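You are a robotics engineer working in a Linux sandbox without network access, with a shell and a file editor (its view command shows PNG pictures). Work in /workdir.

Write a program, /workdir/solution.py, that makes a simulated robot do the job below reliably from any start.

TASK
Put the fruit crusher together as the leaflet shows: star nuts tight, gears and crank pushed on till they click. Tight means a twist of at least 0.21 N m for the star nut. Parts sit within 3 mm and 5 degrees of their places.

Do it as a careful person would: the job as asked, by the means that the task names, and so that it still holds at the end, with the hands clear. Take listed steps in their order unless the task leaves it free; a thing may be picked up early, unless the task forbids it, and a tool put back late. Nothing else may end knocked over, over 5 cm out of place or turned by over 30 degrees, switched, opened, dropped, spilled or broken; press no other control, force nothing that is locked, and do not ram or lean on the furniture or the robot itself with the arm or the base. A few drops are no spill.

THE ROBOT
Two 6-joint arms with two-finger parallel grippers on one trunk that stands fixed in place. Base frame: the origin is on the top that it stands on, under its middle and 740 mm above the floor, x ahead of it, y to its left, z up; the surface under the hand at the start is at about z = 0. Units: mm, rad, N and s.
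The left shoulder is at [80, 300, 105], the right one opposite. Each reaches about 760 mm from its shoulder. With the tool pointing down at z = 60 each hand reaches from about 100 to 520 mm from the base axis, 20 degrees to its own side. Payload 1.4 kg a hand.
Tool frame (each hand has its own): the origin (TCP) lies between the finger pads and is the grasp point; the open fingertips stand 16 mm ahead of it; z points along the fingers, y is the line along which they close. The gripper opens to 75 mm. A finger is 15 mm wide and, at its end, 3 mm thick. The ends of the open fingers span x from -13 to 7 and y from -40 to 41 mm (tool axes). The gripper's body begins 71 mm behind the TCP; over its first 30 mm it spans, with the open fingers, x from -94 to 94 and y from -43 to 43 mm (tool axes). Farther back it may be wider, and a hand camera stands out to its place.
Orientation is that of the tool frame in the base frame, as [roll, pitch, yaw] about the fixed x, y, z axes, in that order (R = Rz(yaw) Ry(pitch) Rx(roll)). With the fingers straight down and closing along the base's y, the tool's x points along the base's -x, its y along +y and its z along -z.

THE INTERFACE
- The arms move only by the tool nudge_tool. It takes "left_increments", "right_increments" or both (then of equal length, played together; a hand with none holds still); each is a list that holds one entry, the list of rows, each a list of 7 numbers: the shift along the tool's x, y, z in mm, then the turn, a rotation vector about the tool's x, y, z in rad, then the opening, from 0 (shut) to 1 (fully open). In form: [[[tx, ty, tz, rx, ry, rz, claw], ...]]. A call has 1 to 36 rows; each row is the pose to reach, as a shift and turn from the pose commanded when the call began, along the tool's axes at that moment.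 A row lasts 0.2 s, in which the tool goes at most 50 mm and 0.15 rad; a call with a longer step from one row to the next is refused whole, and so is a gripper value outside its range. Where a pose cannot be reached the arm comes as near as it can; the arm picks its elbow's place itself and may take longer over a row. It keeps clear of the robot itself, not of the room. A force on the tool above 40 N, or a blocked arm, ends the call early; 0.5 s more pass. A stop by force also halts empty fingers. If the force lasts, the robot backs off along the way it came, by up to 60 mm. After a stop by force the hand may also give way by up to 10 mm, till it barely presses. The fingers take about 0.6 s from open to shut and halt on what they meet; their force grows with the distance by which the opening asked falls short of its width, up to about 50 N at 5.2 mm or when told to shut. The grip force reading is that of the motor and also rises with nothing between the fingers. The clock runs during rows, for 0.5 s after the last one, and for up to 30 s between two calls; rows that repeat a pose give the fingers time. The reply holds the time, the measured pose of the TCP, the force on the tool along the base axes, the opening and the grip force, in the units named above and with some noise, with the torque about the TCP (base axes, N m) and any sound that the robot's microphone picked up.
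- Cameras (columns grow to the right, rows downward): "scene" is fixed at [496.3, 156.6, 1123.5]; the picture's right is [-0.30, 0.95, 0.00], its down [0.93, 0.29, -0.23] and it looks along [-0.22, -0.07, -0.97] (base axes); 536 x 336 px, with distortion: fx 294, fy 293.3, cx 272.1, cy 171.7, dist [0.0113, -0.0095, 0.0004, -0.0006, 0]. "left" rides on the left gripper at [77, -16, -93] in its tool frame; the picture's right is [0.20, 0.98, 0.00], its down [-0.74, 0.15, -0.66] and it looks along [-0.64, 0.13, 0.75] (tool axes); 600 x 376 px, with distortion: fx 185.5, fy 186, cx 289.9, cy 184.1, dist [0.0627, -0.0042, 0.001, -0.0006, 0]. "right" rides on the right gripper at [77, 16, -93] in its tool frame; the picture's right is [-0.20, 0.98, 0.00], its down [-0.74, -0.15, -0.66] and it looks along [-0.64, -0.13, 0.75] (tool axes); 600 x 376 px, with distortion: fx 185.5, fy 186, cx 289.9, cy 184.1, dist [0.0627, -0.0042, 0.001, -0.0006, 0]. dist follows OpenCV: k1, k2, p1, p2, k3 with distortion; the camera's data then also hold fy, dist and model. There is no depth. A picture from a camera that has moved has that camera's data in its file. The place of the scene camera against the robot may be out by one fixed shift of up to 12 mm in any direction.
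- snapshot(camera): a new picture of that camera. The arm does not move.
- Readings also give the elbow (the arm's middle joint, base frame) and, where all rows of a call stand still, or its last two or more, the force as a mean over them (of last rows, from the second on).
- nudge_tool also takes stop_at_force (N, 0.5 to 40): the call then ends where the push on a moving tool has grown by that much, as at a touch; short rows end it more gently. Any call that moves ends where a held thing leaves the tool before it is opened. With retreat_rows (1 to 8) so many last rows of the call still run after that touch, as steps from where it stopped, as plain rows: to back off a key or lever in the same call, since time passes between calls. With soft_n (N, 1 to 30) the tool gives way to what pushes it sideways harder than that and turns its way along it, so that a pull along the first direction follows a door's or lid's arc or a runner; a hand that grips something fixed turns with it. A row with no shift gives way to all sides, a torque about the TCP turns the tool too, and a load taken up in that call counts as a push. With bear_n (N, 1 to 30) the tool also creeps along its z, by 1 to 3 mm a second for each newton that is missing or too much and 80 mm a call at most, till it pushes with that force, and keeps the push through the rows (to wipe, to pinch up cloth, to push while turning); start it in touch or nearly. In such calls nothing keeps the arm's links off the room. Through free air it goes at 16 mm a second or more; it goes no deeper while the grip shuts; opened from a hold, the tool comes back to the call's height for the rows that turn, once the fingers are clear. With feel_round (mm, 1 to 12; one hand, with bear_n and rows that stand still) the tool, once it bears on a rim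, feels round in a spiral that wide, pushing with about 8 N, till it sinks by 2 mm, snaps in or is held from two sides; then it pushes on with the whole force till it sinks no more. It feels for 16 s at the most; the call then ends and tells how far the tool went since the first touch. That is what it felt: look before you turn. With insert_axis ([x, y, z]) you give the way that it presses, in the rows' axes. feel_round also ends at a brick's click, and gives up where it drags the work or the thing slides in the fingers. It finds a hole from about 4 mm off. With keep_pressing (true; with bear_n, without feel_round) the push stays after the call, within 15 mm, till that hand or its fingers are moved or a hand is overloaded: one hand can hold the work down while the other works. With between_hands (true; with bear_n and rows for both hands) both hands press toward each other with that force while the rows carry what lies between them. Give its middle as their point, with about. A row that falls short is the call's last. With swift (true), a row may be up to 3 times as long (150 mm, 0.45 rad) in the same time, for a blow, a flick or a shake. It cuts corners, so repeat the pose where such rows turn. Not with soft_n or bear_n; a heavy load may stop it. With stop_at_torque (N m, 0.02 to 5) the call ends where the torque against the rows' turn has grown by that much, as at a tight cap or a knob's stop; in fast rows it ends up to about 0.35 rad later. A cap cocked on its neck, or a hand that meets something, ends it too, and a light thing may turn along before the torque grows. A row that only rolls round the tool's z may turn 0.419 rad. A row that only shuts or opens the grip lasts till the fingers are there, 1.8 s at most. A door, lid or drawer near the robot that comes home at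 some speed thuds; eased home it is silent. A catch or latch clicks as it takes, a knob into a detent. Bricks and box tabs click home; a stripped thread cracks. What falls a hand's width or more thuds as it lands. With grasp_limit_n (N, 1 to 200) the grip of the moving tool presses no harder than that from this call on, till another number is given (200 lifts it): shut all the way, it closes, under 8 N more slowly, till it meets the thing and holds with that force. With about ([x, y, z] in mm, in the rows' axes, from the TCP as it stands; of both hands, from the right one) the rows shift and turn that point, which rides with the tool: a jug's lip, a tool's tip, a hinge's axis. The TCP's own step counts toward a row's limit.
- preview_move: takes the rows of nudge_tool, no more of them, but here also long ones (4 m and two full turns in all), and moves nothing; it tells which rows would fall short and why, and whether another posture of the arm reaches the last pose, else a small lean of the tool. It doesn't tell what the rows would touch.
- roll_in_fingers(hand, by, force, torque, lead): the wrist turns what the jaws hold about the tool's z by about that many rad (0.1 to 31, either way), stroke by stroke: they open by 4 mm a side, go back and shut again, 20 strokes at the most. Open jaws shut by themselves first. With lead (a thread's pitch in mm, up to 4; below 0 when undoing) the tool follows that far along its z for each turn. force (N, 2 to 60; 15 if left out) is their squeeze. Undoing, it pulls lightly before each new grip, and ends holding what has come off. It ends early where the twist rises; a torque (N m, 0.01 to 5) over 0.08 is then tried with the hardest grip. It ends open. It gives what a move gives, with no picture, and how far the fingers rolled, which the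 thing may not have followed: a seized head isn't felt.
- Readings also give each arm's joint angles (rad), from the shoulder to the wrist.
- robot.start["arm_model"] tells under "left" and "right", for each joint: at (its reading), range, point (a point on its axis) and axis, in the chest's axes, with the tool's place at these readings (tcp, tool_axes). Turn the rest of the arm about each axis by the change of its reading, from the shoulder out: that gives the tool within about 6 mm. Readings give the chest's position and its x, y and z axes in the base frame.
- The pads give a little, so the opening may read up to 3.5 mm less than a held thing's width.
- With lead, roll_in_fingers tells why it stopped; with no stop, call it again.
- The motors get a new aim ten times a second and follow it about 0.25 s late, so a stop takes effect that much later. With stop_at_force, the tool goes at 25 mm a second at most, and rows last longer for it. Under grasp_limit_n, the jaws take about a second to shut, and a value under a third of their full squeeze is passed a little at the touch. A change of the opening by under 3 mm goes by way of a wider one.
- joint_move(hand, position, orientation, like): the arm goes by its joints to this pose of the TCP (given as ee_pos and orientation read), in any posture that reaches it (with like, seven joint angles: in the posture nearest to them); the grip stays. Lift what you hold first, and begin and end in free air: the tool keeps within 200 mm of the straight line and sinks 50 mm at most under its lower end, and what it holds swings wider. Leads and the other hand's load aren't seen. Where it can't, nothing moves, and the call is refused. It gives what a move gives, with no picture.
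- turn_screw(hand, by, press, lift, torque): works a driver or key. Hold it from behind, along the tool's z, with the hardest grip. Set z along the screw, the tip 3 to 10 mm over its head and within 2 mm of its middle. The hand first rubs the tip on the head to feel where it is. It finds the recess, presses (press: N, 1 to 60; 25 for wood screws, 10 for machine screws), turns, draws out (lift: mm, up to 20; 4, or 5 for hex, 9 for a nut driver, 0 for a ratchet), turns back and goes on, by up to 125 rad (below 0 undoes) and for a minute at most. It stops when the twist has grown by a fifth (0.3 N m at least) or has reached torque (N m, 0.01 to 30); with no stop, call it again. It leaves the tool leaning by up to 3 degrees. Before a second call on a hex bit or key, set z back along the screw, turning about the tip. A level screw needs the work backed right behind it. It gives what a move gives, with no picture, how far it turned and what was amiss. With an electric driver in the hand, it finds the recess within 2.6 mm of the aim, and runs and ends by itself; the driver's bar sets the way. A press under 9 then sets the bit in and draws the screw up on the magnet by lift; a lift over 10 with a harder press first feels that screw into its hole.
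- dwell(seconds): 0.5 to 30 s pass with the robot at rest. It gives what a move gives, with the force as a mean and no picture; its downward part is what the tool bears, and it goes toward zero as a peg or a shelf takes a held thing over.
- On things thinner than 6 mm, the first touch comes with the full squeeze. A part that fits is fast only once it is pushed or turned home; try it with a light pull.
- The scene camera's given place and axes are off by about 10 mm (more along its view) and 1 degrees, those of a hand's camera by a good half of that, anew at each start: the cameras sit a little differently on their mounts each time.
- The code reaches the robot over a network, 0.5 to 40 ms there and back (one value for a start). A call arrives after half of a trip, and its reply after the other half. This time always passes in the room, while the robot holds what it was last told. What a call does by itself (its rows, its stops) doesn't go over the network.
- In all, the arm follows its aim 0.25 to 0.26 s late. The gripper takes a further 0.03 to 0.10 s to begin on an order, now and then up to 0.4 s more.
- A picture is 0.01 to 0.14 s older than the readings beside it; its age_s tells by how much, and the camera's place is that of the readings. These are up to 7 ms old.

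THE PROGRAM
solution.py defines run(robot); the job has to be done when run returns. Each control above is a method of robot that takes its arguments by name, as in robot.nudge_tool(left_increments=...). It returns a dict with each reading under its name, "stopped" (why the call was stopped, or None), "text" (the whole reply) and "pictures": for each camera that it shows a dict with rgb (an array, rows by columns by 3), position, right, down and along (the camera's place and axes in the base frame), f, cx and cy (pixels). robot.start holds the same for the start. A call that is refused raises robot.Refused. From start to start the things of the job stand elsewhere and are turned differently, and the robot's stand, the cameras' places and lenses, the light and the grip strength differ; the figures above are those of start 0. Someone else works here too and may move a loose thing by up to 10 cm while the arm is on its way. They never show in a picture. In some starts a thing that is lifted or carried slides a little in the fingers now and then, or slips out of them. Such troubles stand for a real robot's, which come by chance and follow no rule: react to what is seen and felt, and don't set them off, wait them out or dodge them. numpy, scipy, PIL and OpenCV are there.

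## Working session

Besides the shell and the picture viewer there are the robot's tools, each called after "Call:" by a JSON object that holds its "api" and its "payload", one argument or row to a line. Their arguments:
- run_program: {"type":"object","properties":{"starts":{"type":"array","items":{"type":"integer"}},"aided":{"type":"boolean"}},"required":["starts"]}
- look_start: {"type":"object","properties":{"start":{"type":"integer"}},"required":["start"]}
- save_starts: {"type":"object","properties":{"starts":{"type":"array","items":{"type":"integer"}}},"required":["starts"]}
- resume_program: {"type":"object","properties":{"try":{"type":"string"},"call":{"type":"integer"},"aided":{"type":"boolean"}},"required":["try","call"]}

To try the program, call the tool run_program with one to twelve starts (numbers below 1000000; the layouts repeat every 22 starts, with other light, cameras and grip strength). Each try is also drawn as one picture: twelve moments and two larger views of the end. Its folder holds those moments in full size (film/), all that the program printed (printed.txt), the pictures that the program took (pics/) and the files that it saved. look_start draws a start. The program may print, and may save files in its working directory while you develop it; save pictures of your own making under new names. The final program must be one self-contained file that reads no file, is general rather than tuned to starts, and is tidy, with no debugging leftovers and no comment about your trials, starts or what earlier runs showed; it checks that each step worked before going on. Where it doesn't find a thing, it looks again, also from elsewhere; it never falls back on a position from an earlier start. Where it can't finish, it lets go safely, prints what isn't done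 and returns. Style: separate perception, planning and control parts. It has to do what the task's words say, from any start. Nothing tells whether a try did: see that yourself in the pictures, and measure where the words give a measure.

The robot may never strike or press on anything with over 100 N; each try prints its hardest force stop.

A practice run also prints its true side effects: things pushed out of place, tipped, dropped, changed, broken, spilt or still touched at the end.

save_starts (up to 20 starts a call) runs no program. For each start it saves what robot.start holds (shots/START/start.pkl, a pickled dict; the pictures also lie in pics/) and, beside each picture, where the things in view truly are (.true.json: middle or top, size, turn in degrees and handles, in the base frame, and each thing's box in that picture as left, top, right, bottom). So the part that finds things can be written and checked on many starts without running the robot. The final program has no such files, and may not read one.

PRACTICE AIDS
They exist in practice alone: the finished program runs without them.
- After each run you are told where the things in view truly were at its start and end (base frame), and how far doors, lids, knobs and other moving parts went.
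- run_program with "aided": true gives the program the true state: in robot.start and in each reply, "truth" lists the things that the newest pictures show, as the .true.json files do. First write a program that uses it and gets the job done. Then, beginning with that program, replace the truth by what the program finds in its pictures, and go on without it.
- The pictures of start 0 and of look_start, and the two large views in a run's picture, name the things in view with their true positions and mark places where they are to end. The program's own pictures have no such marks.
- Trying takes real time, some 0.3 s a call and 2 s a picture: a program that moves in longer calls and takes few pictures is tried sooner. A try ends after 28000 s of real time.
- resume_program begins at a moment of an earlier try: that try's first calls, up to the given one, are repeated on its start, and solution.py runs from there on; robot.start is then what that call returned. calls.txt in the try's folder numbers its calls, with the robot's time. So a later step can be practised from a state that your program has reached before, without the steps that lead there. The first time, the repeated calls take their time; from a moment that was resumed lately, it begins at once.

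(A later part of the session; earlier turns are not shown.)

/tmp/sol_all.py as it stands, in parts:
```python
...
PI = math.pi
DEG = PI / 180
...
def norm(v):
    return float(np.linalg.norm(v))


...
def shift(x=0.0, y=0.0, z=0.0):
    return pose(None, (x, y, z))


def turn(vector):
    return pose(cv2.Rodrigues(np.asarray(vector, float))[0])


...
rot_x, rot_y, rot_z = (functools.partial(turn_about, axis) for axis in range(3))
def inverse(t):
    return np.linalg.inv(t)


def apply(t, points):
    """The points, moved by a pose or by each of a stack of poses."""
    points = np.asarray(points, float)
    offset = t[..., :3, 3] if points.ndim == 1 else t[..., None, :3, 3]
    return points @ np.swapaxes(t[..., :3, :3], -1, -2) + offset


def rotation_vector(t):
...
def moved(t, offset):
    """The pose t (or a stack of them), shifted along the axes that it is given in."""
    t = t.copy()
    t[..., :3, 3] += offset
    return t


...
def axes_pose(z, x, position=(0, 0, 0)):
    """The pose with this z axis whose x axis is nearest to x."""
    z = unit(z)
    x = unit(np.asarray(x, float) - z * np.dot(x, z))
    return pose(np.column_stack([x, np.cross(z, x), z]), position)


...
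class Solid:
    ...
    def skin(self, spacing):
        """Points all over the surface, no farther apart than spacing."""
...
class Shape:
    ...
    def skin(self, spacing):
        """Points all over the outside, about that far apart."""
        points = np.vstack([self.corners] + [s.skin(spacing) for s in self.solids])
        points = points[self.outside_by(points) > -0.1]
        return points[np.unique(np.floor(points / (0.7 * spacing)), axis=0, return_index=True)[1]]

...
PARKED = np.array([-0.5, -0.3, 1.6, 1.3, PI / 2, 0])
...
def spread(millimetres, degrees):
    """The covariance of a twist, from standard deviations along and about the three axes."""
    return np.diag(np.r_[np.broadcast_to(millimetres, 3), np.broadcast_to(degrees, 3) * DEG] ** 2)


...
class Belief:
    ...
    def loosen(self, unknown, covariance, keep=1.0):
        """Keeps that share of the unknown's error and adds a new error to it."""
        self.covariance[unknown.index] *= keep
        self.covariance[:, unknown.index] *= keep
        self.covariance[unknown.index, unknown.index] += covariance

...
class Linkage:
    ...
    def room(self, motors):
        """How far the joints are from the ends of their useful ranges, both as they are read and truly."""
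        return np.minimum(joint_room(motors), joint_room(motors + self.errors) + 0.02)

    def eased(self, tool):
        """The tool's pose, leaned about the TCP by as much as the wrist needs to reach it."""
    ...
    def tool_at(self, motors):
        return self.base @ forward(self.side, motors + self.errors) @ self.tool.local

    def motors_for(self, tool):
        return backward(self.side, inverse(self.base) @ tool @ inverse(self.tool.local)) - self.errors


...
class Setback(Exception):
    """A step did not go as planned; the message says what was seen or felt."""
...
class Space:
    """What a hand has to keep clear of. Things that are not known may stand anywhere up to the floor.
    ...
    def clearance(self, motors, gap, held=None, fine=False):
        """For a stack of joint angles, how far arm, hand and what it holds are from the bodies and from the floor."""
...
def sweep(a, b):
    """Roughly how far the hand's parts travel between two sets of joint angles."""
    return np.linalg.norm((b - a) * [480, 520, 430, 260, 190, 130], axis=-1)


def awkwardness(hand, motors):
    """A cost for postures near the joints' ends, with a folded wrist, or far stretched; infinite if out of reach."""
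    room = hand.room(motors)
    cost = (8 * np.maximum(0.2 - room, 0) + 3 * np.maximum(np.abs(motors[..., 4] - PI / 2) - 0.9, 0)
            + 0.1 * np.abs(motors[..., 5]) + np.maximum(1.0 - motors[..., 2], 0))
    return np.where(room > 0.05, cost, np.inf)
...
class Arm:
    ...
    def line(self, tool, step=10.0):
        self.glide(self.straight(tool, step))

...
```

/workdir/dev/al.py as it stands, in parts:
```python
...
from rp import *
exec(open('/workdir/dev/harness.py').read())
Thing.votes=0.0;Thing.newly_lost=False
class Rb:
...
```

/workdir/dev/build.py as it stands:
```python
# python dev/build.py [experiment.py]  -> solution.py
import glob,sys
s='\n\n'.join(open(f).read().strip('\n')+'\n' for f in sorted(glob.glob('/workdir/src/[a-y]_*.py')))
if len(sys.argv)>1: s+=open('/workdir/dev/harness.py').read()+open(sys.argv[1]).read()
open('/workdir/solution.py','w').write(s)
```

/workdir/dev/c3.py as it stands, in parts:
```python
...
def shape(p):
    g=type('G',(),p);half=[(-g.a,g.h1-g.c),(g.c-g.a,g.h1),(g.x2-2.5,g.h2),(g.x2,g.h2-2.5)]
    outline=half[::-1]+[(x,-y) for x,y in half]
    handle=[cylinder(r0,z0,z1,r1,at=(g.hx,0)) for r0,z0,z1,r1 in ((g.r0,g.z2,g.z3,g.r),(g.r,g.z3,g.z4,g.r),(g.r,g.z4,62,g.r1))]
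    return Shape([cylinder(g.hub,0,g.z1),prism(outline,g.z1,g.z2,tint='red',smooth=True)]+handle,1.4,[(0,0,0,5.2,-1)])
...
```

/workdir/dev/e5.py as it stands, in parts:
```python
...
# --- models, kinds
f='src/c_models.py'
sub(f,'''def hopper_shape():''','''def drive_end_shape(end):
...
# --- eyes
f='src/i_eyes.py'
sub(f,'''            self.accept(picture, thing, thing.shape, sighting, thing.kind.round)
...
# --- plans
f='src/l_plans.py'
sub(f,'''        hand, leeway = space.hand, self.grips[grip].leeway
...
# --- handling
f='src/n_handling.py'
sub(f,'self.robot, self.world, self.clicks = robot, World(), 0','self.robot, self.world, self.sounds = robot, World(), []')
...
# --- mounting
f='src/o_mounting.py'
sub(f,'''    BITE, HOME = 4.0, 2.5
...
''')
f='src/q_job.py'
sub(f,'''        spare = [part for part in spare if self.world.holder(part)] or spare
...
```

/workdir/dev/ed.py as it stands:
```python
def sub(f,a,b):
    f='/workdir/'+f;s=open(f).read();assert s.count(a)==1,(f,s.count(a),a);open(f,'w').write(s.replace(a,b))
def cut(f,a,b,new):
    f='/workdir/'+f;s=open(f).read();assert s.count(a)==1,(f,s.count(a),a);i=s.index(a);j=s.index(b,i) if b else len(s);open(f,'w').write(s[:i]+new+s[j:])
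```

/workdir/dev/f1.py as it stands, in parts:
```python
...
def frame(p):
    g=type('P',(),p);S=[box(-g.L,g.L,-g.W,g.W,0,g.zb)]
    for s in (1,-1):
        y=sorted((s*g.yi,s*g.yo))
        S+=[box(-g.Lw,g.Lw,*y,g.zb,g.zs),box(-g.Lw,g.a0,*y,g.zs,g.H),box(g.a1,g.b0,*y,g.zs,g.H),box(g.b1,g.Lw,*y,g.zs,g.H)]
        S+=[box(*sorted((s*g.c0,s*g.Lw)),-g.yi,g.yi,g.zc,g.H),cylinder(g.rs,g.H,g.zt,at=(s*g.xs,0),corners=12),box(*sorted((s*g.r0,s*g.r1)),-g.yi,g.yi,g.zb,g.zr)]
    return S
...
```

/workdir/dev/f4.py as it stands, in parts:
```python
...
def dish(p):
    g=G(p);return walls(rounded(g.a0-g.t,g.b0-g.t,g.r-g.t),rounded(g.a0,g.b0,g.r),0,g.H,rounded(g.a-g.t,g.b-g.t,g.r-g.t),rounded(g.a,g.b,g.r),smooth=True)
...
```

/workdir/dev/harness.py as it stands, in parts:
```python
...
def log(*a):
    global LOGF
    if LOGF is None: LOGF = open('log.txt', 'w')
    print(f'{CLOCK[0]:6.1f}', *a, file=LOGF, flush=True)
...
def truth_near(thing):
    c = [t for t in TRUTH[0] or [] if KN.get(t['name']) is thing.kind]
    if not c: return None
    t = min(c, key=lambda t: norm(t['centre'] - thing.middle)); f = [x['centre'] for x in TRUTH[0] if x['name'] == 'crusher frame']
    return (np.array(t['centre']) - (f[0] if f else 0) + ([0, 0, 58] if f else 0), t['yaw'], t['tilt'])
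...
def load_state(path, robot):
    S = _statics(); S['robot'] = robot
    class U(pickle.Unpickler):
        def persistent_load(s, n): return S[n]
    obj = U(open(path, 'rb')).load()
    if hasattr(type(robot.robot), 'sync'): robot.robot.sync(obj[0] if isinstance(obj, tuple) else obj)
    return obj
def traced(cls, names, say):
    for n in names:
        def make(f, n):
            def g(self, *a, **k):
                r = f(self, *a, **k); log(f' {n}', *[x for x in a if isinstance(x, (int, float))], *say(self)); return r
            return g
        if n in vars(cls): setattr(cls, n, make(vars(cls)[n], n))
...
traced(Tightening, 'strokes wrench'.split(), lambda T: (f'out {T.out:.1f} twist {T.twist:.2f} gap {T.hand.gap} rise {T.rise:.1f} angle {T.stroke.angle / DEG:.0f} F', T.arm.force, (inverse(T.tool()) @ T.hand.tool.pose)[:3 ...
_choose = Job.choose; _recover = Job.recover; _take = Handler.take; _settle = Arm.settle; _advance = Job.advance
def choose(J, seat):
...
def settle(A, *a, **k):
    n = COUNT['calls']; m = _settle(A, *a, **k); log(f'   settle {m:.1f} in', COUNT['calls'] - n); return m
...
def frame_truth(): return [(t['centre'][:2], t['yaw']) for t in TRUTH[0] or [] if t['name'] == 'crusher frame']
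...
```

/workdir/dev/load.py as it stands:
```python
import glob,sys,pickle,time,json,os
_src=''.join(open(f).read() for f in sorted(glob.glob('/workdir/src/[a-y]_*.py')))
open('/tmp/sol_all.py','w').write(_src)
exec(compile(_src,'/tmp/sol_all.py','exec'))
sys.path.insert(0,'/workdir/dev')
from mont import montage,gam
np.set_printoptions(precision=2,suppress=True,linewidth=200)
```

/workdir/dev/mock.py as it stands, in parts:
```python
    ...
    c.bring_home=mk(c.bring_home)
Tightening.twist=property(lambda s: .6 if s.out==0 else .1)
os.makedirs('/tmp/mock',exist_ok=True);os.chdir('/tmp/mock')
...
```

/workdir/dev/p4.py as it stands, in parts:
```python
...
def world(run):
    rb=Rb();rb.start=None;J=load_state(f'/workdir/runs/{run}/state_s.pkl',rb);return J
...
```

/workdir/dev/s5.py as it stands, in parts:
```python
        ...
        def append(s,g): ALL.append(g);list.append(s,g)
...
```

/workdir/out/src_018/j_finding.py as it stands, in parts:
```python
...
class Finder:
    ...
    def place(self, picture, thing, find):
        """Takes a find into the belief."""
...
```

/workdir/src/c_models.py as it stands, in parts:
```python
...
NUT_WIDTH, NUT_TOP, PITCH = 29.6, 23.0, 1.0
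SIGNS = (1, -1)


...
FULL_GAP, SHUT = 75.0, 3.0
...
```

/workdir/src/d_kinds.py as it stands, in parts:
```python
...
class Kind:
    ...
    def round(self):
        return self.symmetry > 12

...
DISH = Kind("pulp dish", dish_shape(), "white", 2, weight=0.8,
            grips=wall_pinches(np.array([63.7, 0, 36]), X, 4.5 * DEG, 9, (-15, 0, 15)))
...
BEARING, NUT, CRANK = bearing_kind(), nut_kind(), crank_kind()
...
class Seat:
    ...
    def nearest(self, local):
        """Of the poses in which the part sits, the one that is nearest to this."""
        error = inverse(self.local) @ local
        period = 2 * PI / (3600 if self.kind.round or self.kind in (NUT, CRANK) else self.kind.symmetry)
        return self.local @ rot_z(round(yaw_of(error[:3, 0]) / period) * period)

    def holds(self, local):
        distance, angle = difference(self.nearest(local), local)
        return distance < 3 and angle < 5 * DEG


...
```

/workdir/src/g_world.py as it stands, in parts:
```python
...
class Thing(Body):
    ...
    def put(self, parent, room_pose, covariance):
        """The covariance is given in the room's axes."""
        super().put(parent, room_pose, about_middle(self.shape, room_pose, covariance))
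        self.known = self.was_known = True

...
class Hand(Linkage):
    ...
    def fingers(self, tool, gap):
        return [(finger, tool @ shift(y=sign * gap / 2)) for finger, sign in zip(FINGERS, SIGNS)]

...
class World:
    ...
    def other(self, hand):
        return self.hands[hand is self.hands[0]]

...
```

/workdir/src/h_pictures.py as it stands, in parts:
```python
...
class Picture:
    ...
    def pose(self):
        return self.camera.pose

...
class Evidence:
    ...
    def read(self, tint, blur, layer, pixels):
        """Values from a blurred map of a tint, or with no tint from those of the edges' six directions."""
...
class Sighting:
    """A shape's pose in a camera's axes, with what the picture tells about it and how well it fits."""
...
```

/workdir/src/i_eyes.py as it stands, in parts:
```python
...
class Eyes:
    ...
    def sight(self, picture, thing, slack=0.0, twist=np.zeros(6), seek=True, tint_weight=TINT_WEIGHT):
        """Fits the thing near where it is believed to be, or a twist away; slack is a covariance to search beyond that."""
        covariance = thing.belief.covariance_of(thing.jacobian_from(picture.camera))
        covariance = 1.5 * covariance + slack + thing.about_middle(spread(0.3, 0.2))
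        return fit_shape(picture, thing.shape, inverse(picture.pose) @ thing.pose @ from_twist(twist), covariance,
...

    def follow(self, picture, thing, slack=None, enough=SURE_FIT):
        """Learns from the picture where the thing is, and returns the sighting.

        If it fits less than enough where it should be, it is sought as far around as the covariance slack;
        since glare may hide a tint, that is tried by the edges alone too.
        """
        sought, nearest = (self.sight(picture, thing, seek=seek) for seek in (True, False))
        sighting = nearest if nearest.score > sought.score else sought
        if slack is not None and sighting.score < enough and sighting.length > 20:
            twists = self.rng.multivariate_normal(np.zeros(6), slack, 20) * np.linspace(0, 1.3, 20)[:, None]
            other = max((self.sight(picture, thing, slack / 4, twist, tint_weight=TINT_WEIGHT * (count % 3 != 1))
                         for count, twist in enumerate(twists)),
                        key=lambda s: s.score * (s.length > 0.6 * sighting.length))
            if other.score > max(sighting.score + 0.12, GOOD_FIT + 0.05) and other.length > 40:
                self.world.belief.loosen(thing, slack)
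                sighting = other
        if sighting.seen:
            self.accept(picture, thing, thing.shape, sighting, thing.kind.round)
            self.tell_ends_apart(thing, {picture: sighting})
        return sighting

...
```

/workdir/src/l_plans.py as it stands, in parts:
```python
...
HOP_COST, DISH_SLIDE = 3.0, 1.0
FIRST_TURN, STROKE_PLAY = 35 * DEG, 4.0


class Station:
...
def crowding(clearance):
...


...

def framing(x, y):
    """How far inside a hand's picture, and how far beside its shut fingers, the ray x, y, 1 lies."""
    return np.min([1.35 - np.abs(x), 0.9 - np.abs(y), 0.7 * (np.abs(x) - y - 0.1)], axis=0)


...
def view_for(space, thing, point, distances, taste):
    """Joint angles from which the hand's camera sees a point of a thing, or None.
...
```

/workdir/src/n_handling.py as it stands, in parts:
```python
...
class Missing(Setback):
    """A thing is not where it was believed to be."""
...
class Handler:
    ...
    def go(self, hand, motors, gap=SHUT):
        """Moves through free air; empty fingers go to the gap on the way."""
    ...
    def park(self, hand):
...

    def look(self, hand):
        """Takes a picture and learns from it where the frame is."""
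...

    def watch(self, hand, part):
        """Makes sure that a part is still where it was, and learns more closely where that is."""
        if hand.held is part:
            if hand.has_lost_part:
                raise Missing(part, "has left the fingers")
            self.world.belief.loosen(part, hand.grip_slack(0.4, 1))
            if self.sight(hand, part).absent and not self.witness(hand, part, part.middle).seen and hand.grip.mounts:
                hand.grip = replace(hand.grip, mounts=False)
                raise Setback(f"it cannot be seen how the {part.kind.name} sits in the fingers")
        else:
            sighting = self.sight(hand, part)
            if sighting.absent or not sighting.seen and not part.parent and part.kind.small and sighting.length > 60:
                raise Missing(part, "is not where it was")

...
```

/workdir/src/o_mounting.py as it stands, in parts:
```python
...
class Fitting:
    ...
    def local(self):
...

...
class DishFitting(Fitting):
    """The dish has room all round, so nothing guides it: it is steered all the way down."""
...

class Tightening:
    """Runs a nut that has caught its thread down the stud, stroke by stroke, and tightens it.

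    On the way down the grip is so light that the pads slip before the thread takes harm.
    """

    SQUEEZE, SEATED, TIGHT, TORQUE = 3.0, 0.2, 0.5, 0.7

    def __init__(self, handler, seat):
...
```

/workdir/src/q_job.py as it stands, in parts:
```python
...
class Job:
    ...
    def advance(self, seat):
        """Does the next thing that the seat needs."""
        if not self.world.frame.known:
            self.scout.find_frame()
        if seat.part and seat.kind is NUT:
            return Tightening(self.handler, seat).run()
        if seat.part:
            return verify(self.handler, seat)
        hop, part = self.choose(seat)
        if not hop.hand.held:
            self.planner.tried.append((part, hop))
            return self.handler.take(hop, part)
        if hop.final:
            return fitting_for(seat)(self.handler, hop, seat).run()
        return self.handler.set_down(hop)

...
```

```bash
cd /workdir/dev; grep -n "def circle" -A4 ../src/*.py; python - <<'E'
from ed import *
sub('src/i_eyes.py','nearest if nearest.score > sought.score else sought','nearest if nearest.score > sought.score - 0.03 else sought')
sub('src/l_plans.py','''def framing(x, y):''','''def best_nudge(world, dish, way):
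    """The hand that best pushes the dish along one of its axes with shut fingertips, from inside.

    Returns it with the tool's pose at which they touch the wall, in the dish's axes.
    """
    tips = np.vstack([apply(placed, finger.skin(1.6)) for finger, placed in world.hands[0].fingers(np.eye(4), SHUT)])
    tips, tools, options = tips[tips[:, 2] > 16 - NUDGE_DEPTH], [], []
    for lean, yaw in itertools.product(range(0, 31, 5), range(0, 360, 15)):
        rotation = turn(np.cross(way, Z) * lean * DEG) @ rot_z(yaw * DEG) @ rot_y(PI)
        points = apply(rotation, tips)
        touching = points[points @ way > (points @ way).max() - 0.3].mean(0) * (1, 1, 0) + points[:, 2].min() * Z
        if rotation[:3, 0] @ way > -0.1:
            tools.append(moved(rotation, way * DISH_INSIDE + (DISH.shape.high[2] - NUDGE_DEPTH) * Z - touching))
    stops = [-NUDGE_START * way + NUDGE_RISE * Z, -NUDGE_START * way + NUDGE_RISE * Z / 2, -NUDGE_START * way, 5 * way]
    for hand, tool in itertools.product(world.hands, tools):
        motors = hand.motors_for(dish.pose @ np.array([moved(tool, stop) for stop in stops]))
        cost = awkwardness(hand, motors).max() + sweep(hand.motors, motors[0]) / 2000 + 3 * (1 + tool[2, 2])
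        if cost < np.inf:
            space = Space(world, hand, ignore=[dish], other_arm=False)
            options.append((cost + crowding(space.clearance(motors, SHUT, fine=True)[0].min() - 2), hand, tool))
    cost, hand, tool = min(options, key=lambda option: option[0], default=(np.inf, None, None))
    if cost == np.inf:
        raise Setback("no room to nudge the pulp dish")
    return hand, tool


def framing(x, y):''')
sub('src/l_plans.py','''FIRST_TURN, STROKE_PLAY = 35 * DEG, 4.0
''','''FIRST_TURN, STROKE_PLAY = 35 * DEG, 4.0
NUDGE_DEPTH, NUDGE_START, NUDGE_RISE = 7.0, 14.0, 80.0
''')
sub('src/c_models.py','''SIGNS = (1, -1)
''','''DISH_INSIDE = np.array([62.3, 43.2, 0])
SIGNS = (1, -1)
''')
sub('src/o_mounting.py','''class Tightening:''','''class Centring:
    """Looks down at the dish that was let go in the frame, and nudges it to the middle of its place."""

    NEAR_ENOUGH, MOST_NUDGES = 1.5, 4

    def __init__(self, handler, seat):
        self.handler, self.world, self.seat, self.dish = handler, handler.world, seat, seat.part

    @property
    def miss(self):
        """The way that the dish still has to go, in its own axes."""
        return apply(inverse(self.dish.local), self.seat.local[:3, 3]) * (1, 1, 0)

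    def measure(self, hands):
        sightings = [self.handler.look_down(hand, self.dish) for hand in hands]
        if not any(sighting.seen for sighting in sightings):
            raise Missing(self.dish, "is not on its seat")

    def nudge(self):
        """Pushes the dish along the axis on which it is farther off; returns the hand that did it."""
        axis = np.abs(self.miss).argmax()
        way = np.eye(3)[axis] * np.sign(self.miss[axis])
        hand, touching = best_nudge(self.world, self.dish, way)
        arm = self.handler.arms[hand]

        def tool(onward, up=0.0):
            return self.dish.pose @ moved(touching, onward * way + up * Z)

        self.handler.park(self.world.other(hand))
        self.handler.go(hand, hand.motors_for(tool(-NUDGE_START, NUDGE_RISE)))
        self.handler.look(hand)
        arm.line(tool(-NUDGE_START))
        self.handler.look(hand)
        arm.line(tool(-4), 3)
        if arm.settle(tool(-3), 1.0) < 3:
            travel = self.miss @ way - 0.3
            arm.line(tool(travel - 1), 1.5)
            arm.settle(tool(travel), 0.6, 3)
            self.dish.local = self.dish.local @ shift(*travel * way)
            self.world.belief.loosen(self.dish, spread(0.7 + 1.3 * np.abs(way) - 0.6 * Z, (0.1, 0.1, 1)))
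        arm.line(tool(-NUDGE_START), 5)
        arm.line(tool(-NUDGE_START, NUDGE_RISE))
        return hand

    def run(self):
        self.measure(sorted(self.world.hands, key=lambda hand: -sweep(hand.motors, PARKED)))
        for _ in range(self.MOST_NUDGES):
            if norm(self.miss) > self.NEAR_ENOUGH:
                hand = self.nudge()
                self.measure([hand, self.world.other(hand)])
        if not self.seat.holds(self.dish.local):
            raise Setback(f"the {self.seat.name} does not sit right")
        self.seat.done = True


class Tightening:''')
sub('src/n_handling.py','''    def watch(self, hand, part):''','''    def look_down(self, hand, part):
        """Lets the hand look at a part from straight above."""
        self.park(self.world.other(hand))
        space = Space(self.world, hand, floor=self.world.unseen_height)
        motors = view_for(space, part, part.middle, (180, 260), lambda views: 12 * np.arccos(views[:, 2]))
        if motors is None:
            return Sighting(np.eye(4))
        self.go(hand, motors)
        return self.sight(hand, part)

    def watch(self, hand, part):''')
sub('src/q_job.py','''        if seat.part and seat.kind is NUT:
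            return Tightening(self.handler, seat).run()
''','''        if seat.part and seat.kind in (DISH, NUT):
            return (Centring if seat.kind is DISH else Tightening)(self.handler, seat).run()
''')
sub('dev/harness.py','_choose = Job.choose;',"""traced(Centring, 'measure nudge'.split(), lambda C: ('at', C.dish.local[:3, 3], rotation_vector(inverse(C.seat.nearest(C.dish.local)) @ C.dish.local) / DEG, truth_near(C.dish), frame_truth()))
_nudge = best_nudge
def best_nudge(W, d, way):
    h, T = _nudge(W, d, way); log('NUDGE', h.name, d.pose[:3, :3] @ way, 'z', (d.pose @ T)[:3, 2], 'x', (d.pose @ T)[:3, 0], f'cpu{time.process_time():.0f}'); return h, T
_choose = Job.choose;""")
E
cat > p7.py <<'E'
from al import *
import time
for run in sys.argv[1:]:
    rb=Rb();rb.start=None;J=load_state(f'/workdir/runs/022_start{run}/state_s.pkl',rb);W=J.world
    d=J.parts[0];d.put(W.frame,W.frame.pose@J.seats[0].local,spread(1,1));print(run,W.frame.middle)
    for way in (X,-X,Y,-Y):
        t=time.time()
        try:
            h,T=_nudge(W,d,way);A=d.pose@T;m=h.motors_for(A);print('  ',way,h.name,A[:3,2].round(2).tolist(),A[:3,0].round(2).tolist(),T[:3,3],round(Space(W,h,ignore=[d],other_arm=False).clearance(m[None],SHUT,fine=True)[0][0],1),m,round(time.time()-t,1))
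        except Setback as e: print('  ',way,e)
    for h in W.hands:
        m=view_for(Space(W,h,other_arm=False),d,d.middle,(180,260),lambda v:12*np.arccos(v[:,2]));c=h.tool_at(m)@h.camera.local;print('  view',h.name,c[:3,3]-d.middle,c[:3,2])
E
export OMP_NUM_THREADS=1 OPENBLAS_NUM_THREADS=1; python build.py >/dev/null; python p7.py 0 2 5 14
```

```text
../src/b_solids.py:59:def circle(radius, corners):
../src/b_solids.py-60-    a = np.arange(corners) * 2 * PI / corners
../src/b_solids.py-61-    return 2 * radius / (1 + math.cos(PI / corners)) * np.c_[np.cos(a), np.sin(a)]
../src/b_solids.py-62-
../src/b_solids.py-63-
0 [292.4   9.9  70.6]Traceback (most recent call last):
  File "/workdir/dev/p7.py", line 9, in <module>
    h,T=_nudge(W,d,way);A=d.pose@T;m=h.motors_for(A);print('  ',way,h.name,A[:3,2].round(2).tolist(),A[:3,0].round(2).tolist(),T[:3,3],round(Space(W,h,ignore=[d],other_arm=False).clearance(m[None],SHUT,fine=True)[0][0],1),m,round(time.time()-t,1))
        ^^^^^^
NameError: name '_nudge' is not defined
```

```bash
cd /workdir/dev; cat rp.py | head -20; sed -i 's/_nudge(W/G_nudge(W/' p7.py; grep -n "_nudge" harness.py | cut -c1-120; python - <<'E'
s=open('p7.py').read().replace('G_nudge','_nudge');open('p7.py','w').write(s)
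E
export OMP_NUM_THREADS=1 OPENBLAS_NUM_THREADS=1; python p7.py 0 2>&1 | tail -5
```

```text
# replies of a run:  from rp import *;  R=replies('010_start8')
from load import *
def replies(run):
    f=open(f'/workdir/runs/{run}/replies.pkl','rb');R=[]
    while True:
        try: R.append(pickle.load(f))
        except EOFError: return R
def shot(r):
    k,p=list(r['pictures'].items())[0];p=dict(p)
    if p['rgb'].ndim<3: p['rgb']=cv2.imdecode(p['rgb'],1)
    return k,p
def show(R,a,b):
    for i in range(a,min(b,len(R))):
        n,kw,r=R[i]
        if n=='snapshot': print(i,'pic',kw['camera']);continue
        h=kw.get('hand') or [k for k in kw if 'incr' in k][0].split('_')[0]
        print(i,n[:5],h[0],len(kw.get(h+'_increments',[[]])[0]),r['clock'],np.array(r[h+'_ee_pos']),np.array(r[h+'_joint angles'])[[0,1,3,4,5,6]],'F',r[h+'_wrist_force'],r[h+'_ft_torque'],r[h+'_finger_gap'],r['stopped'] or '')
if __name__=='__main__': show(replies(sys.argv[1]),int(sys.argv[2]),int(sys.argv[3]))
117:_nudge = best_nudge
118:def best_nudge(W, d, way):
119:    h, T = _nudge(W, d, way); log('NUDGE', h.name, d.pose[:3, :3] @ way, 'z', (d.pose @ T)[:3, 2], 'x', (d.pose @ T)
Traceback (most recent call last):
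  File "/workdir/dev/p7.py", line 9, in <module>
    h,T=_nudge(W,d,way);A=d.pose@T;m=h.motors_for(A);print('  ',way,h.name,A[:3,2].round(2).tolist(),A[:3,0].round(2).tolist(),T[:3,3],round(Space(W,h,ignore=[d],other_arm=False).clearance(m[None],SHUT,fine=True)[0][0],1),m,round(time.time()-t,1))
        ^^^^^^
NameError: name '_nudge' is not defined
```

```bash
cd /workdir/dev; sed -i 's/=_nudge(W/=best_nudge(W/' p7.py; export OMP_NUM_THREADS=1 OPENBLAS_NUM_THREADS=1; python p7.py 0 2 5 14 2>&1 | tail -40
```

```text
0 [292.4   9.9  70.6]
   [1. 0. 0.] left [0.0, 0.0, -1.0] [0.97, 0.26, 0.0] [55.4  3.3 45. ] 8.4 [ 0.9  0.4  1.5  1.2  1.5 -2. ] 0.3
   [-1. -0. -0.] left [0.0, 0.0, -1.0] [-1.0, 0.0, -0.0] [-56.5   0.   45. ] 13.7 [0.9 0.4 1.6 1.1 1.5 0.9] 0.1
   [0. 1. 0.] no room to nudge the pulp dish
   [-0. -1. -0.] no room to nudge the pulp dish
  view left [ -4.9   6.6 236.3] [ 0.4 -0.3 -0.8]
  view right [  0.1  -4.5 230.8] [ 0.3 -0.4 -0.9]
2 [280.1 106.9  70.5]
   [1. 0. 0.] no room to nudge the pulp dish
   [-1. -0. -0.] left [0.0, 0.0, -1.0] [-1.0, -0.0, -0.0] [-56.5   0.   45. ] 13.7 [0.7 0.  2.  1.  1.6 0.8] 0.2
   [0. 1. 0.] no room to nudge the pulp dish
   [-0. -1. -0.] no room to nudge the pulp dish
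  view left [ -0.2  -4.6 235.9] [ 0.3  0.1 -0.9]
  view right [ -8.1  -4.7 252.4] [ 0.6 -0.3 -0.8]
5 [302.2   8.4  70.3]
   [1. 0. 0.] left [0.09, 0.0, -1.0] [0.96, 0.27, 0.09] [54.3  3.1 45.3] 5.0 [ 0.9  0.4  1.6  1.1  1.6 -2. ] 0.3
   [-1. -0. -0.] no room to nudge the pulp dish
   [0. 1. 0.] no room to nudge the pulp dish
   [-0. -1. -0.] no room to nudge the pulp dish
  view left [ -7.    9.  235.7] [ 0.4 -0.  -0.9]
  view right [  4.7  18.  181.7] [-0.2  0.6 -0.8]
14 [282.1 107.8  70.4]
   [1. 0. 0.] right [0.26, 0.0, -0.97] [0.97, 0.0, 0.26] [52.6  0.  45.4] 4.3 [ 1.2  0.7  1.2  1.1  1.8 -1.9] 0.3
   [-1. -0. -0.] left [-0.0, 0.0, -1.0] [-1.0, -0.0, 0.0] [-56.5   0.   45. ] 13.7 [0.7 0.1 2.  1.1 1.6 0.7] 0.2
   [0. 1. 0.] no room to nudge the pulp dish
   [-0. -1. -0.] no room to nudge the pulp dish
  view left [ 11.9   6.4 236. ] [ 0.4 -0.2 -0.9]
  view right [ -3.1  14.6 252.2] [ 0.6 -0.4 -0.7]
```

```bash
cd /workdir/dev; python - <<'E'
from ed import *
cut('src/l_plans.py','def best_nudge(','def framing(x, y):','''def best_nudge(world, dish, way, travel):
    """The hand that best pushes the dish so far along one of its axes with shut fingertips, from inside.

    Returns it with the tool's pose at which they touch the wall, in the dish's axes.
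    """
    tips = np.vstack([apply(placed, finger.skin(1.6)) for finger, placed in world.hands[0].fingers(np.eye(4), SHUT)])
    tips, tools, options = tips[tips[:, 2] > 16 - NUDGE_DEPTH], [], []
    for lean, yaw, pitch in itertools.product(range(0, 26, 5), range(0, 360, 15), (0, 10, 20)):
        rotation = turn(np.cross(way, Z) * lean * DEG) @ rot_z(yaw * DEG) @ rot_y(PI - pitch * DEG)
        points = apply(rotation, tips)
        touching = points[points @ way > (points @ way).max() - 0.3].mean(0) * (1, 1, 0) + points[:, 2].min() * Z
        if rotation[:3, 0] @ way > -0.1:
            tools.append(moved(rotation, way * DISH_INSIDE + (DISH.shape.high[2] - NUDGE_DEPTH) * Z - touching))
    stops = [share * NUDGE_RISE * Z - NUDGE_START * way for share in (1, 0.3, 0)] + [travel * way]
    for hand in world.hands:
        space = Space(world, hand, ignore=[dish], other_arm=False)
        for tool in tools:
            motors = hand.motors_for(dish.pose @ np.array([moved(tool, stop) for stop in stops]))
            cost = awkwardness(hand, motors).max() + sweep(hand.motors, motors[0]) / 2000 + 3 * (1 + tool[2, 2])
            if cost < np.inf:
                options.append((cost + crowding(space.clearance(motors, SHUT, fine=True)[0].min() - 1), hand, tool))
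    cost, hand, tool = min(options, key=lambda option: option[0], default=(np.inf, None, None))
    if cost == np.inf:
        raise Setback("no room to nudge the pulp dish")
    return hand, tool


''')
sub('src/l_plans.py','7.0, 14.0, 80.0','7.0, 9.0, 80.0')
sub('src/o_mounting.py','''        way = np.eye(3)[axis] * np.sign(self.miss[axis])
        hand, touching = best_nudge(self.world, self.dish, way)
''','''        way = np.eye(3)[axis] * np.sign(self.miss[axis])
        hand, touching = best_nudge(self.world, self.dish, way, self.miss @ way)
''')
sub('dev/harness.py','''def best_nudge(W, d, way):
    h, T = _nudge(W, d, way);''','''def best_nudge(W, d, way, t):
    h, T = _nudge(W, d, way, t);''')
s=open('p7.py').read().replace("h,T=best_nudge(W,d,way)","d.put(W.frame,W.frame.pose@J.seats[0].local@shift(*-3*way),spread(1,1));h,T=best_nudge(W,d,way,3)");open('p7.py','w').write(s)
E
export OMP_NUM_THREADS=1 OPENBLAS_NUM_THREADS=1; python build.py >/dev/null; python p7.py 0 2 5 14 16 3 2>&1 | grep -v view
```

```text
0 [292.4   9.9  70.6]
   [1. 0. 0.] left [0.16, -0.34, -0.93] [0.06, 0.94, -0.34] [55.1  0.8 46.5] 10.8 [ 0.8  0.3  1.7  0.7  1.4 -0.7] 0.9
   [-1. -0. -0.] left [0.08, -0.09, -0.99] [-0.96, 0.24, -0.1] [-56.2   4.7  45.7] 9.8 [0.9 0.3 1.7 1.  1.5 0.7] 0.6
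   [0. 1. 0.] right [0.12, 0.14, -0.98] [-0.7, 0.72, 0.01] [-1.  33.9 45.6] 3.7 [0.9 0.4 1.6 0.9 1.6 1.6] 0.6
   [-0. -1. -0.] left [0.12, -0.14, -0.98] [-0.7, -0.72, 0.01] [ -1.  -33.9  45.6] 3.7 [0.8 0.3 1.7 0.9 1.5 1.6] 0.6
2 [280.1 106.9  70.5]
   [1. 0. 0.] left [0.16, -0.34, -0.93] [0.06, 0.94, -0.34] [55.1  0.8 46.5] 10.8 [ 0.6  0.   2.   0.7  1.4 -0.9] 0.5
   [-1. -0. -0.] left [-0.01, -0.09, -1.0] [-0.97, 0.24, -0.01] [-55.3   4.5  45.4] 9.9 [0.7 0.  2.  1.  1.5 0.5] 0.6
   [0. 1. 0.] left [0.0, 0.0, -1.0] [-0.0, 1.0, 0.0] [-0.  37.4 45. ] 8.7 [ 0.7  0.1  2.   1.   1.6 -0.8] 0.7
   [-0. -1. -0.] left [0.12, -0.14, -0.98] [-0.69, -0.72, 0.01] [ -1.  -33.9  45.6] 3.7 [0.6 0.  2.1 0.8 1.5 1.5] 0.5
5 [302.2   8.4  70.3]
   [1. 0. 0.] right [0.16, 0.34, -0.93] [0.07, -0.94, -0.34] [55.1 -0.8 46.5] 10.8 [ 0.8  0.4  1.5  0.9  1.4 -0.8] 0.7
   [-1. -0. -0.] left [-0.15, -0.33, -0.93] [-0.33, 0.9, -0.27] [-53.9   0.7  46.5] 8.8 [ 0.9  0.3  1.7  1.   1.2 -0.3] 0.6
   [0. 1. 0.] right [0.17, 0.3, -0.94] [-0.95, 0.29, -0.08] [ 1.6 32.9 45.9] 3.3 [0.8 0.4 1.6 0.9 1.4 1.1] 0.6
   [-0. -1. -0.] left [0.13, -0.14, -0.98] [-0.69, -0.72, 0.01] [ -1.  -33.9  45.6] 3.7 [0.8 0.3 1.7 1.  1.5 1.6] 0.5
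14 [282.1 107.8  70.4]
   [1. 0. 0.] right [0.15, 0.33, -0.93] [0.33, -0.91, -0.27] [53.9 -0.7 46.5] 8.8 [ 1.   0.6  1.2  0.8  1.5 -0.8] 0.5
   [-1. -0. -0.] left [-0.01, -0.09, -1.0] [-0.97, 0.24, -0.01] [-55.3   4.5  45.4] 9.9 [0.7 0.1 2.  1.  1.5 0.4] 0.6
   [0. 1. 0.] left [-0.0, 0.0, -1.0] [-0.0, 1.0, 0.0] [-0.  37.4 45. ] 8.7 [ 0.7  0.1  1.9  1.1  1.6 -0.9] 0.7
   [-0. -1. -0.] left [0.12, -0.14, -0.98] [-0.69, -0.72, 0.01] [ -1.  -33.9  45.6] 3.7 [0.6 0.1 2.  0.9 1.5 1.4] 0.5
16 [284.1 -40.2  70.6]
   [1. 0. 0.] right [0.16, 0.34, -0.93] [0.06, -0.94, -0.34] [55.1 -0.8 46.5] 10.8 [ 0.8  0.2  1.9  0.7  1.4 -0.8] 0.7
   [-1. -0. -0.] right [0.07, 0.09, -0.99] [-0.96, -0.25, -0.09] [-56.2  -4.7  45.7] 9.8 [0.9 0.2 1.9 0.9 1.6 0.7] 0.6
   [0. 1. 0.] right [0.12, 0.14, -0.98] [-0.7, 0.72, 0.01] [-1.  33.9 45.6] 3.7 [0.8 0.2 1.9 0.8 1.5 1.6] 0.6
   [-0. -1. -0.] right [-0.0, 0.0, -1.0] [0.0, -1.0, -0.0] [  0.  -37.4  45. ] 8.7 [ 0.9  0.3  1.7  1.1  1.5 -0.7] 0.6
3 [291.3  54.4  70.5]
   [1. 0. 0.] left [0.16, -0.35, -0.93] [0.07, 0.94, -0.34] [55.1  0.8 46.5] 10.8 [ 0.7  0.2  1.9  0.8  1.5 -0.9] 0.8
   [-1. -0. -0.] left [0.07, -0.09, -0.99] [-0.96, 0.26, -0.1] [-56.2   4.7  45.7] 9.8 [0.8 0.2 1.9 1.  1.6 0.6] 0.7
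   [0. 1. 0.] left [-0.0, -0.0, -1.0] [0.02, 1.0, -0.0] [-0.  37.4 45. ] 8.7 [ 0.8  0.3  1.7  1.1  1.6 -0.8] 0.7
   [-0. -1. -0.] left [0.12, -0.14, -0.98] [-0.71, -0.71, 0.01] [ -1.  -33.9  45.6] 3.7 [0.7 0.2 1.9 0.9 1.6 1.5] 0.5
```

```bash
cd /workdir/dev; cat > p8.py <<'E'
from al import *
rb=Rb();rb.start=None;J=load_state(f'/workdir/runs/022_start0/state_s.pkl',rb);W=J.world
d=J.parts[0];way=Y;d.put(W.frame,W.frame.pose@J.seats[0].local@shift(*-3*way),spread(1,1))
T=axes_pose(-Z,Y,(0,37.4,45));h=W.hands[0];sp=Space(W,h,ignore=[d],other_arm=False)
stops = [share * NUDGE_RISE * Z - NUDGE_START * way for share in (1, 0.3, 0)] + [3 * way]
m=h.motors_for(d.pose@np.array([moved(T,s) for s in stops]));np.set_printoptions(precision=2);print(m,awkwardness(h,m),sp.clearance(m,SHUT,fine=True),h.motors,h.errors,[sweep(x.motors,m[0]) for x in W.hands])
E
export OMP_NUM_THREADS=1 OPENBLAS_NUM_THREADS=1; python p8.py
```

```text
[[ 0.92  0.45  1.19  1.5   1.54 -0.64]
 [ 0.92  0.44  1.43  1.27  1.54 -0.64]
 [ 0.92  0.45  1.51  1.18  1.54 -0.64]
 [ 0.9   0.41  1.56  1.16  1.54 -0.66]] [ inf 0.06 0.06 0.07] (array([19.1, 19.1,  5.7,  7.1]), array([116.59,  60.59,  36.59,  36.6 ])) [0.1  0.93 0.88 0.93 0.65 1.19] [ 0.01  0.02 -0.01  0.    0.02 -0.01] [np.float64(583.8749977018822), np.float64(813.616845114591)]
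```

```bash
cd /workdir/dev; python - <<'E'
from ed import *
sub('src/l_plans.py','''            cost = awkwardness(hand, motors).max() + sweep(hand.motors, motors[0]) / 2000 + 3 * (1 + tool[2, 2])
            if cost < np.inf:''','''            cost = awkwardness(hand, motors[1:]).max() + sweep(hand.motors, motors[0]) / 2000 + 3 * (1 + tool[2, 2])
            if cost < np.inf and hand.room(motors[0]) > -0.1:''')
sub('src/o_mounting.py','hand.motors_for(tool(-NUDGE_START, NUDGE_RISE))','hand.motors_for(hand.eased(tool(-NUDGE_START, NUDGE_RISE)))')
E
export OMP_NUM_THREADS=1 OPENBLAS_NUM_THREADS=1; python build.py >/dev/null; python p7.py 0 5 2>&1 | grep -v view; cat xmock.py xfull.py; python - <<'E'
s=open('mock.py').read()
s=s.replace("Tightening.twist=","_rel=DishFitting.release\ndef rel(s): _rel(s);s.part.local=s.part.local@shift(2.5,-3,0)\nDishFitting.release=rel\nTightening.twist=")
open('mock.py','w').write(s)
E
python build.py xmock.py && ./par.sh mock.py 16 3; grep -a "NUDGE\|measure\|nudge" /tmp/mock/log.txt | head
```

```text
0 [292.4   9.9  70.6]
   [1. 0. 0.] left [0.16, -0.34, -0.93] [0.06, 0.94, -0.34] [55.1  0.8 46.5] 10.8 [ 0.8  0.3  1.7  0.7  1.4 -0.7] 1.1
   [-1. -0. -0.] left [-0.0, -0.04, -1.0] [-0.97, 0.26, -0.01] [-55.4   3.9  45.2] 10.3 [0.9 0.4 1.6 1.1 1.5 0.7] 1.1
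   [0. 1. 0.] left [0.0, 0.0, -1.0] [0.0, 1.0, 0.0] [-0.  37.4 45. ] 8.7 [ 0.9  0.4  1.5  1.2  1.5 -0.7] 0.8
   [-0. -1. -0.] right [0.0, 0.0, -1.0] [-0.0, -1.0, -0.0] [  0.  -37.4  45. ] 8.7 [ 1.   0.5  1.4  1.2  1.6 -0.7] 0.9
5 [302.2   8.4  70.3]
   [1. 0. 0.] right [0.16, 0.34, -0.93] [0.07, -0.94, -0.34] [55.1 -0.8 46.5] 10.8 [ 0.8  0.4  1.5  0.9  1.4 -0.8] 0.9
   [-1. -0. -0.] right [0.08, 0.09, -0.99] [-0.96, -0.25, -0.1] [-56.2  -4.7  45.7] 9.8 [0.9 0.4 1.6 1.2 1.5 0.6] 0.8
   [0. 1. 0.] left [0.0, -0.0, -1.0] [-0.01, 1.0, -0.0] [-0.  37.4 45. ] 8.7 [ 0.9  0.4  1.5  1.2  1.6 -0.7] 0.9
   [-0. -1. -0.] left [0.13, -0.14, -0.98] [-0.69, -0.72, 0.01] [ -1.  -33.9  45.6] 3.7 [0.8 0.3 1.7 1.  1.5 1.6] 0.7
def main(robot):
    J = JOB[0] = Job(robot); truth_start(J, robot.start['truth']); J.run()
run = guarded(main)
def main(robot):
    Job.MOST_SETBACKS = 4; JOB[0] = Job(robot); JOB[0].run()
run = guarded(main)
The fruit crusher is put together.
clock 895 cpu 67 {'calls': 469, 'pics': 119}
The fruit crusher is put together.
clock 892 cpu 48 {'calls': 447, 'pics': 114}
  46.8  measure at [-2.5  3.   7. ] [0. 0. 0.] (array([ -40., -150.,   18.]), 90.0, 0) [([290.0, 60.0], 90.0)]
  46.8 NUDGE left [   50.5 NUDGE left [0. 1. 0.] z [-0.  0. -1.] x [0. 1. 0.] cpu3
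  67.5  nudge at [ 2.5 -0.3  7. ] [0. 0. 0.] (array([   0., -180.,   18.]), 150.0, 0) [([290.0, -40.0  63.5      74.4    p11l frame e0.80 t0.80 sh0.80 len200 d [0. 0. 0.] [-0. -0. -0.] near+0.00 
  70.7  measure at [-2.5  0.3  7. ] [0. 0. 0.] (array([ -40., -150.,   18.]), 90.0, 0) [([290.0, 60.0], 90.0)]
  70.7 NUDGE  81.8 NUDGE right [-1.  0.  0.] z [ 0.1  0.1 -1. ] x [-1.  -0.2 -0.1] cpu4
  95.8  nudge at [ 0.3 -0.3  7. ] [0. 0. 0.] (array([   0., -180.,   18.]), 150.0, 0) [([290.0, -40.0], 90.0)]
 106.7  measure at [ 0.3 -0.3  7. ] [0. 0. 0.] (array([   0., -180.,   18.]), 150.0, 0) [([290.0, -40.0], 90.0)]
```

```bash
cd /workdir/dev; python build.py xfull.py; mkdir -p /workdir/keep; cp -r /workdir/src /workdir/keep/src_023
```

```text
(no output)
```

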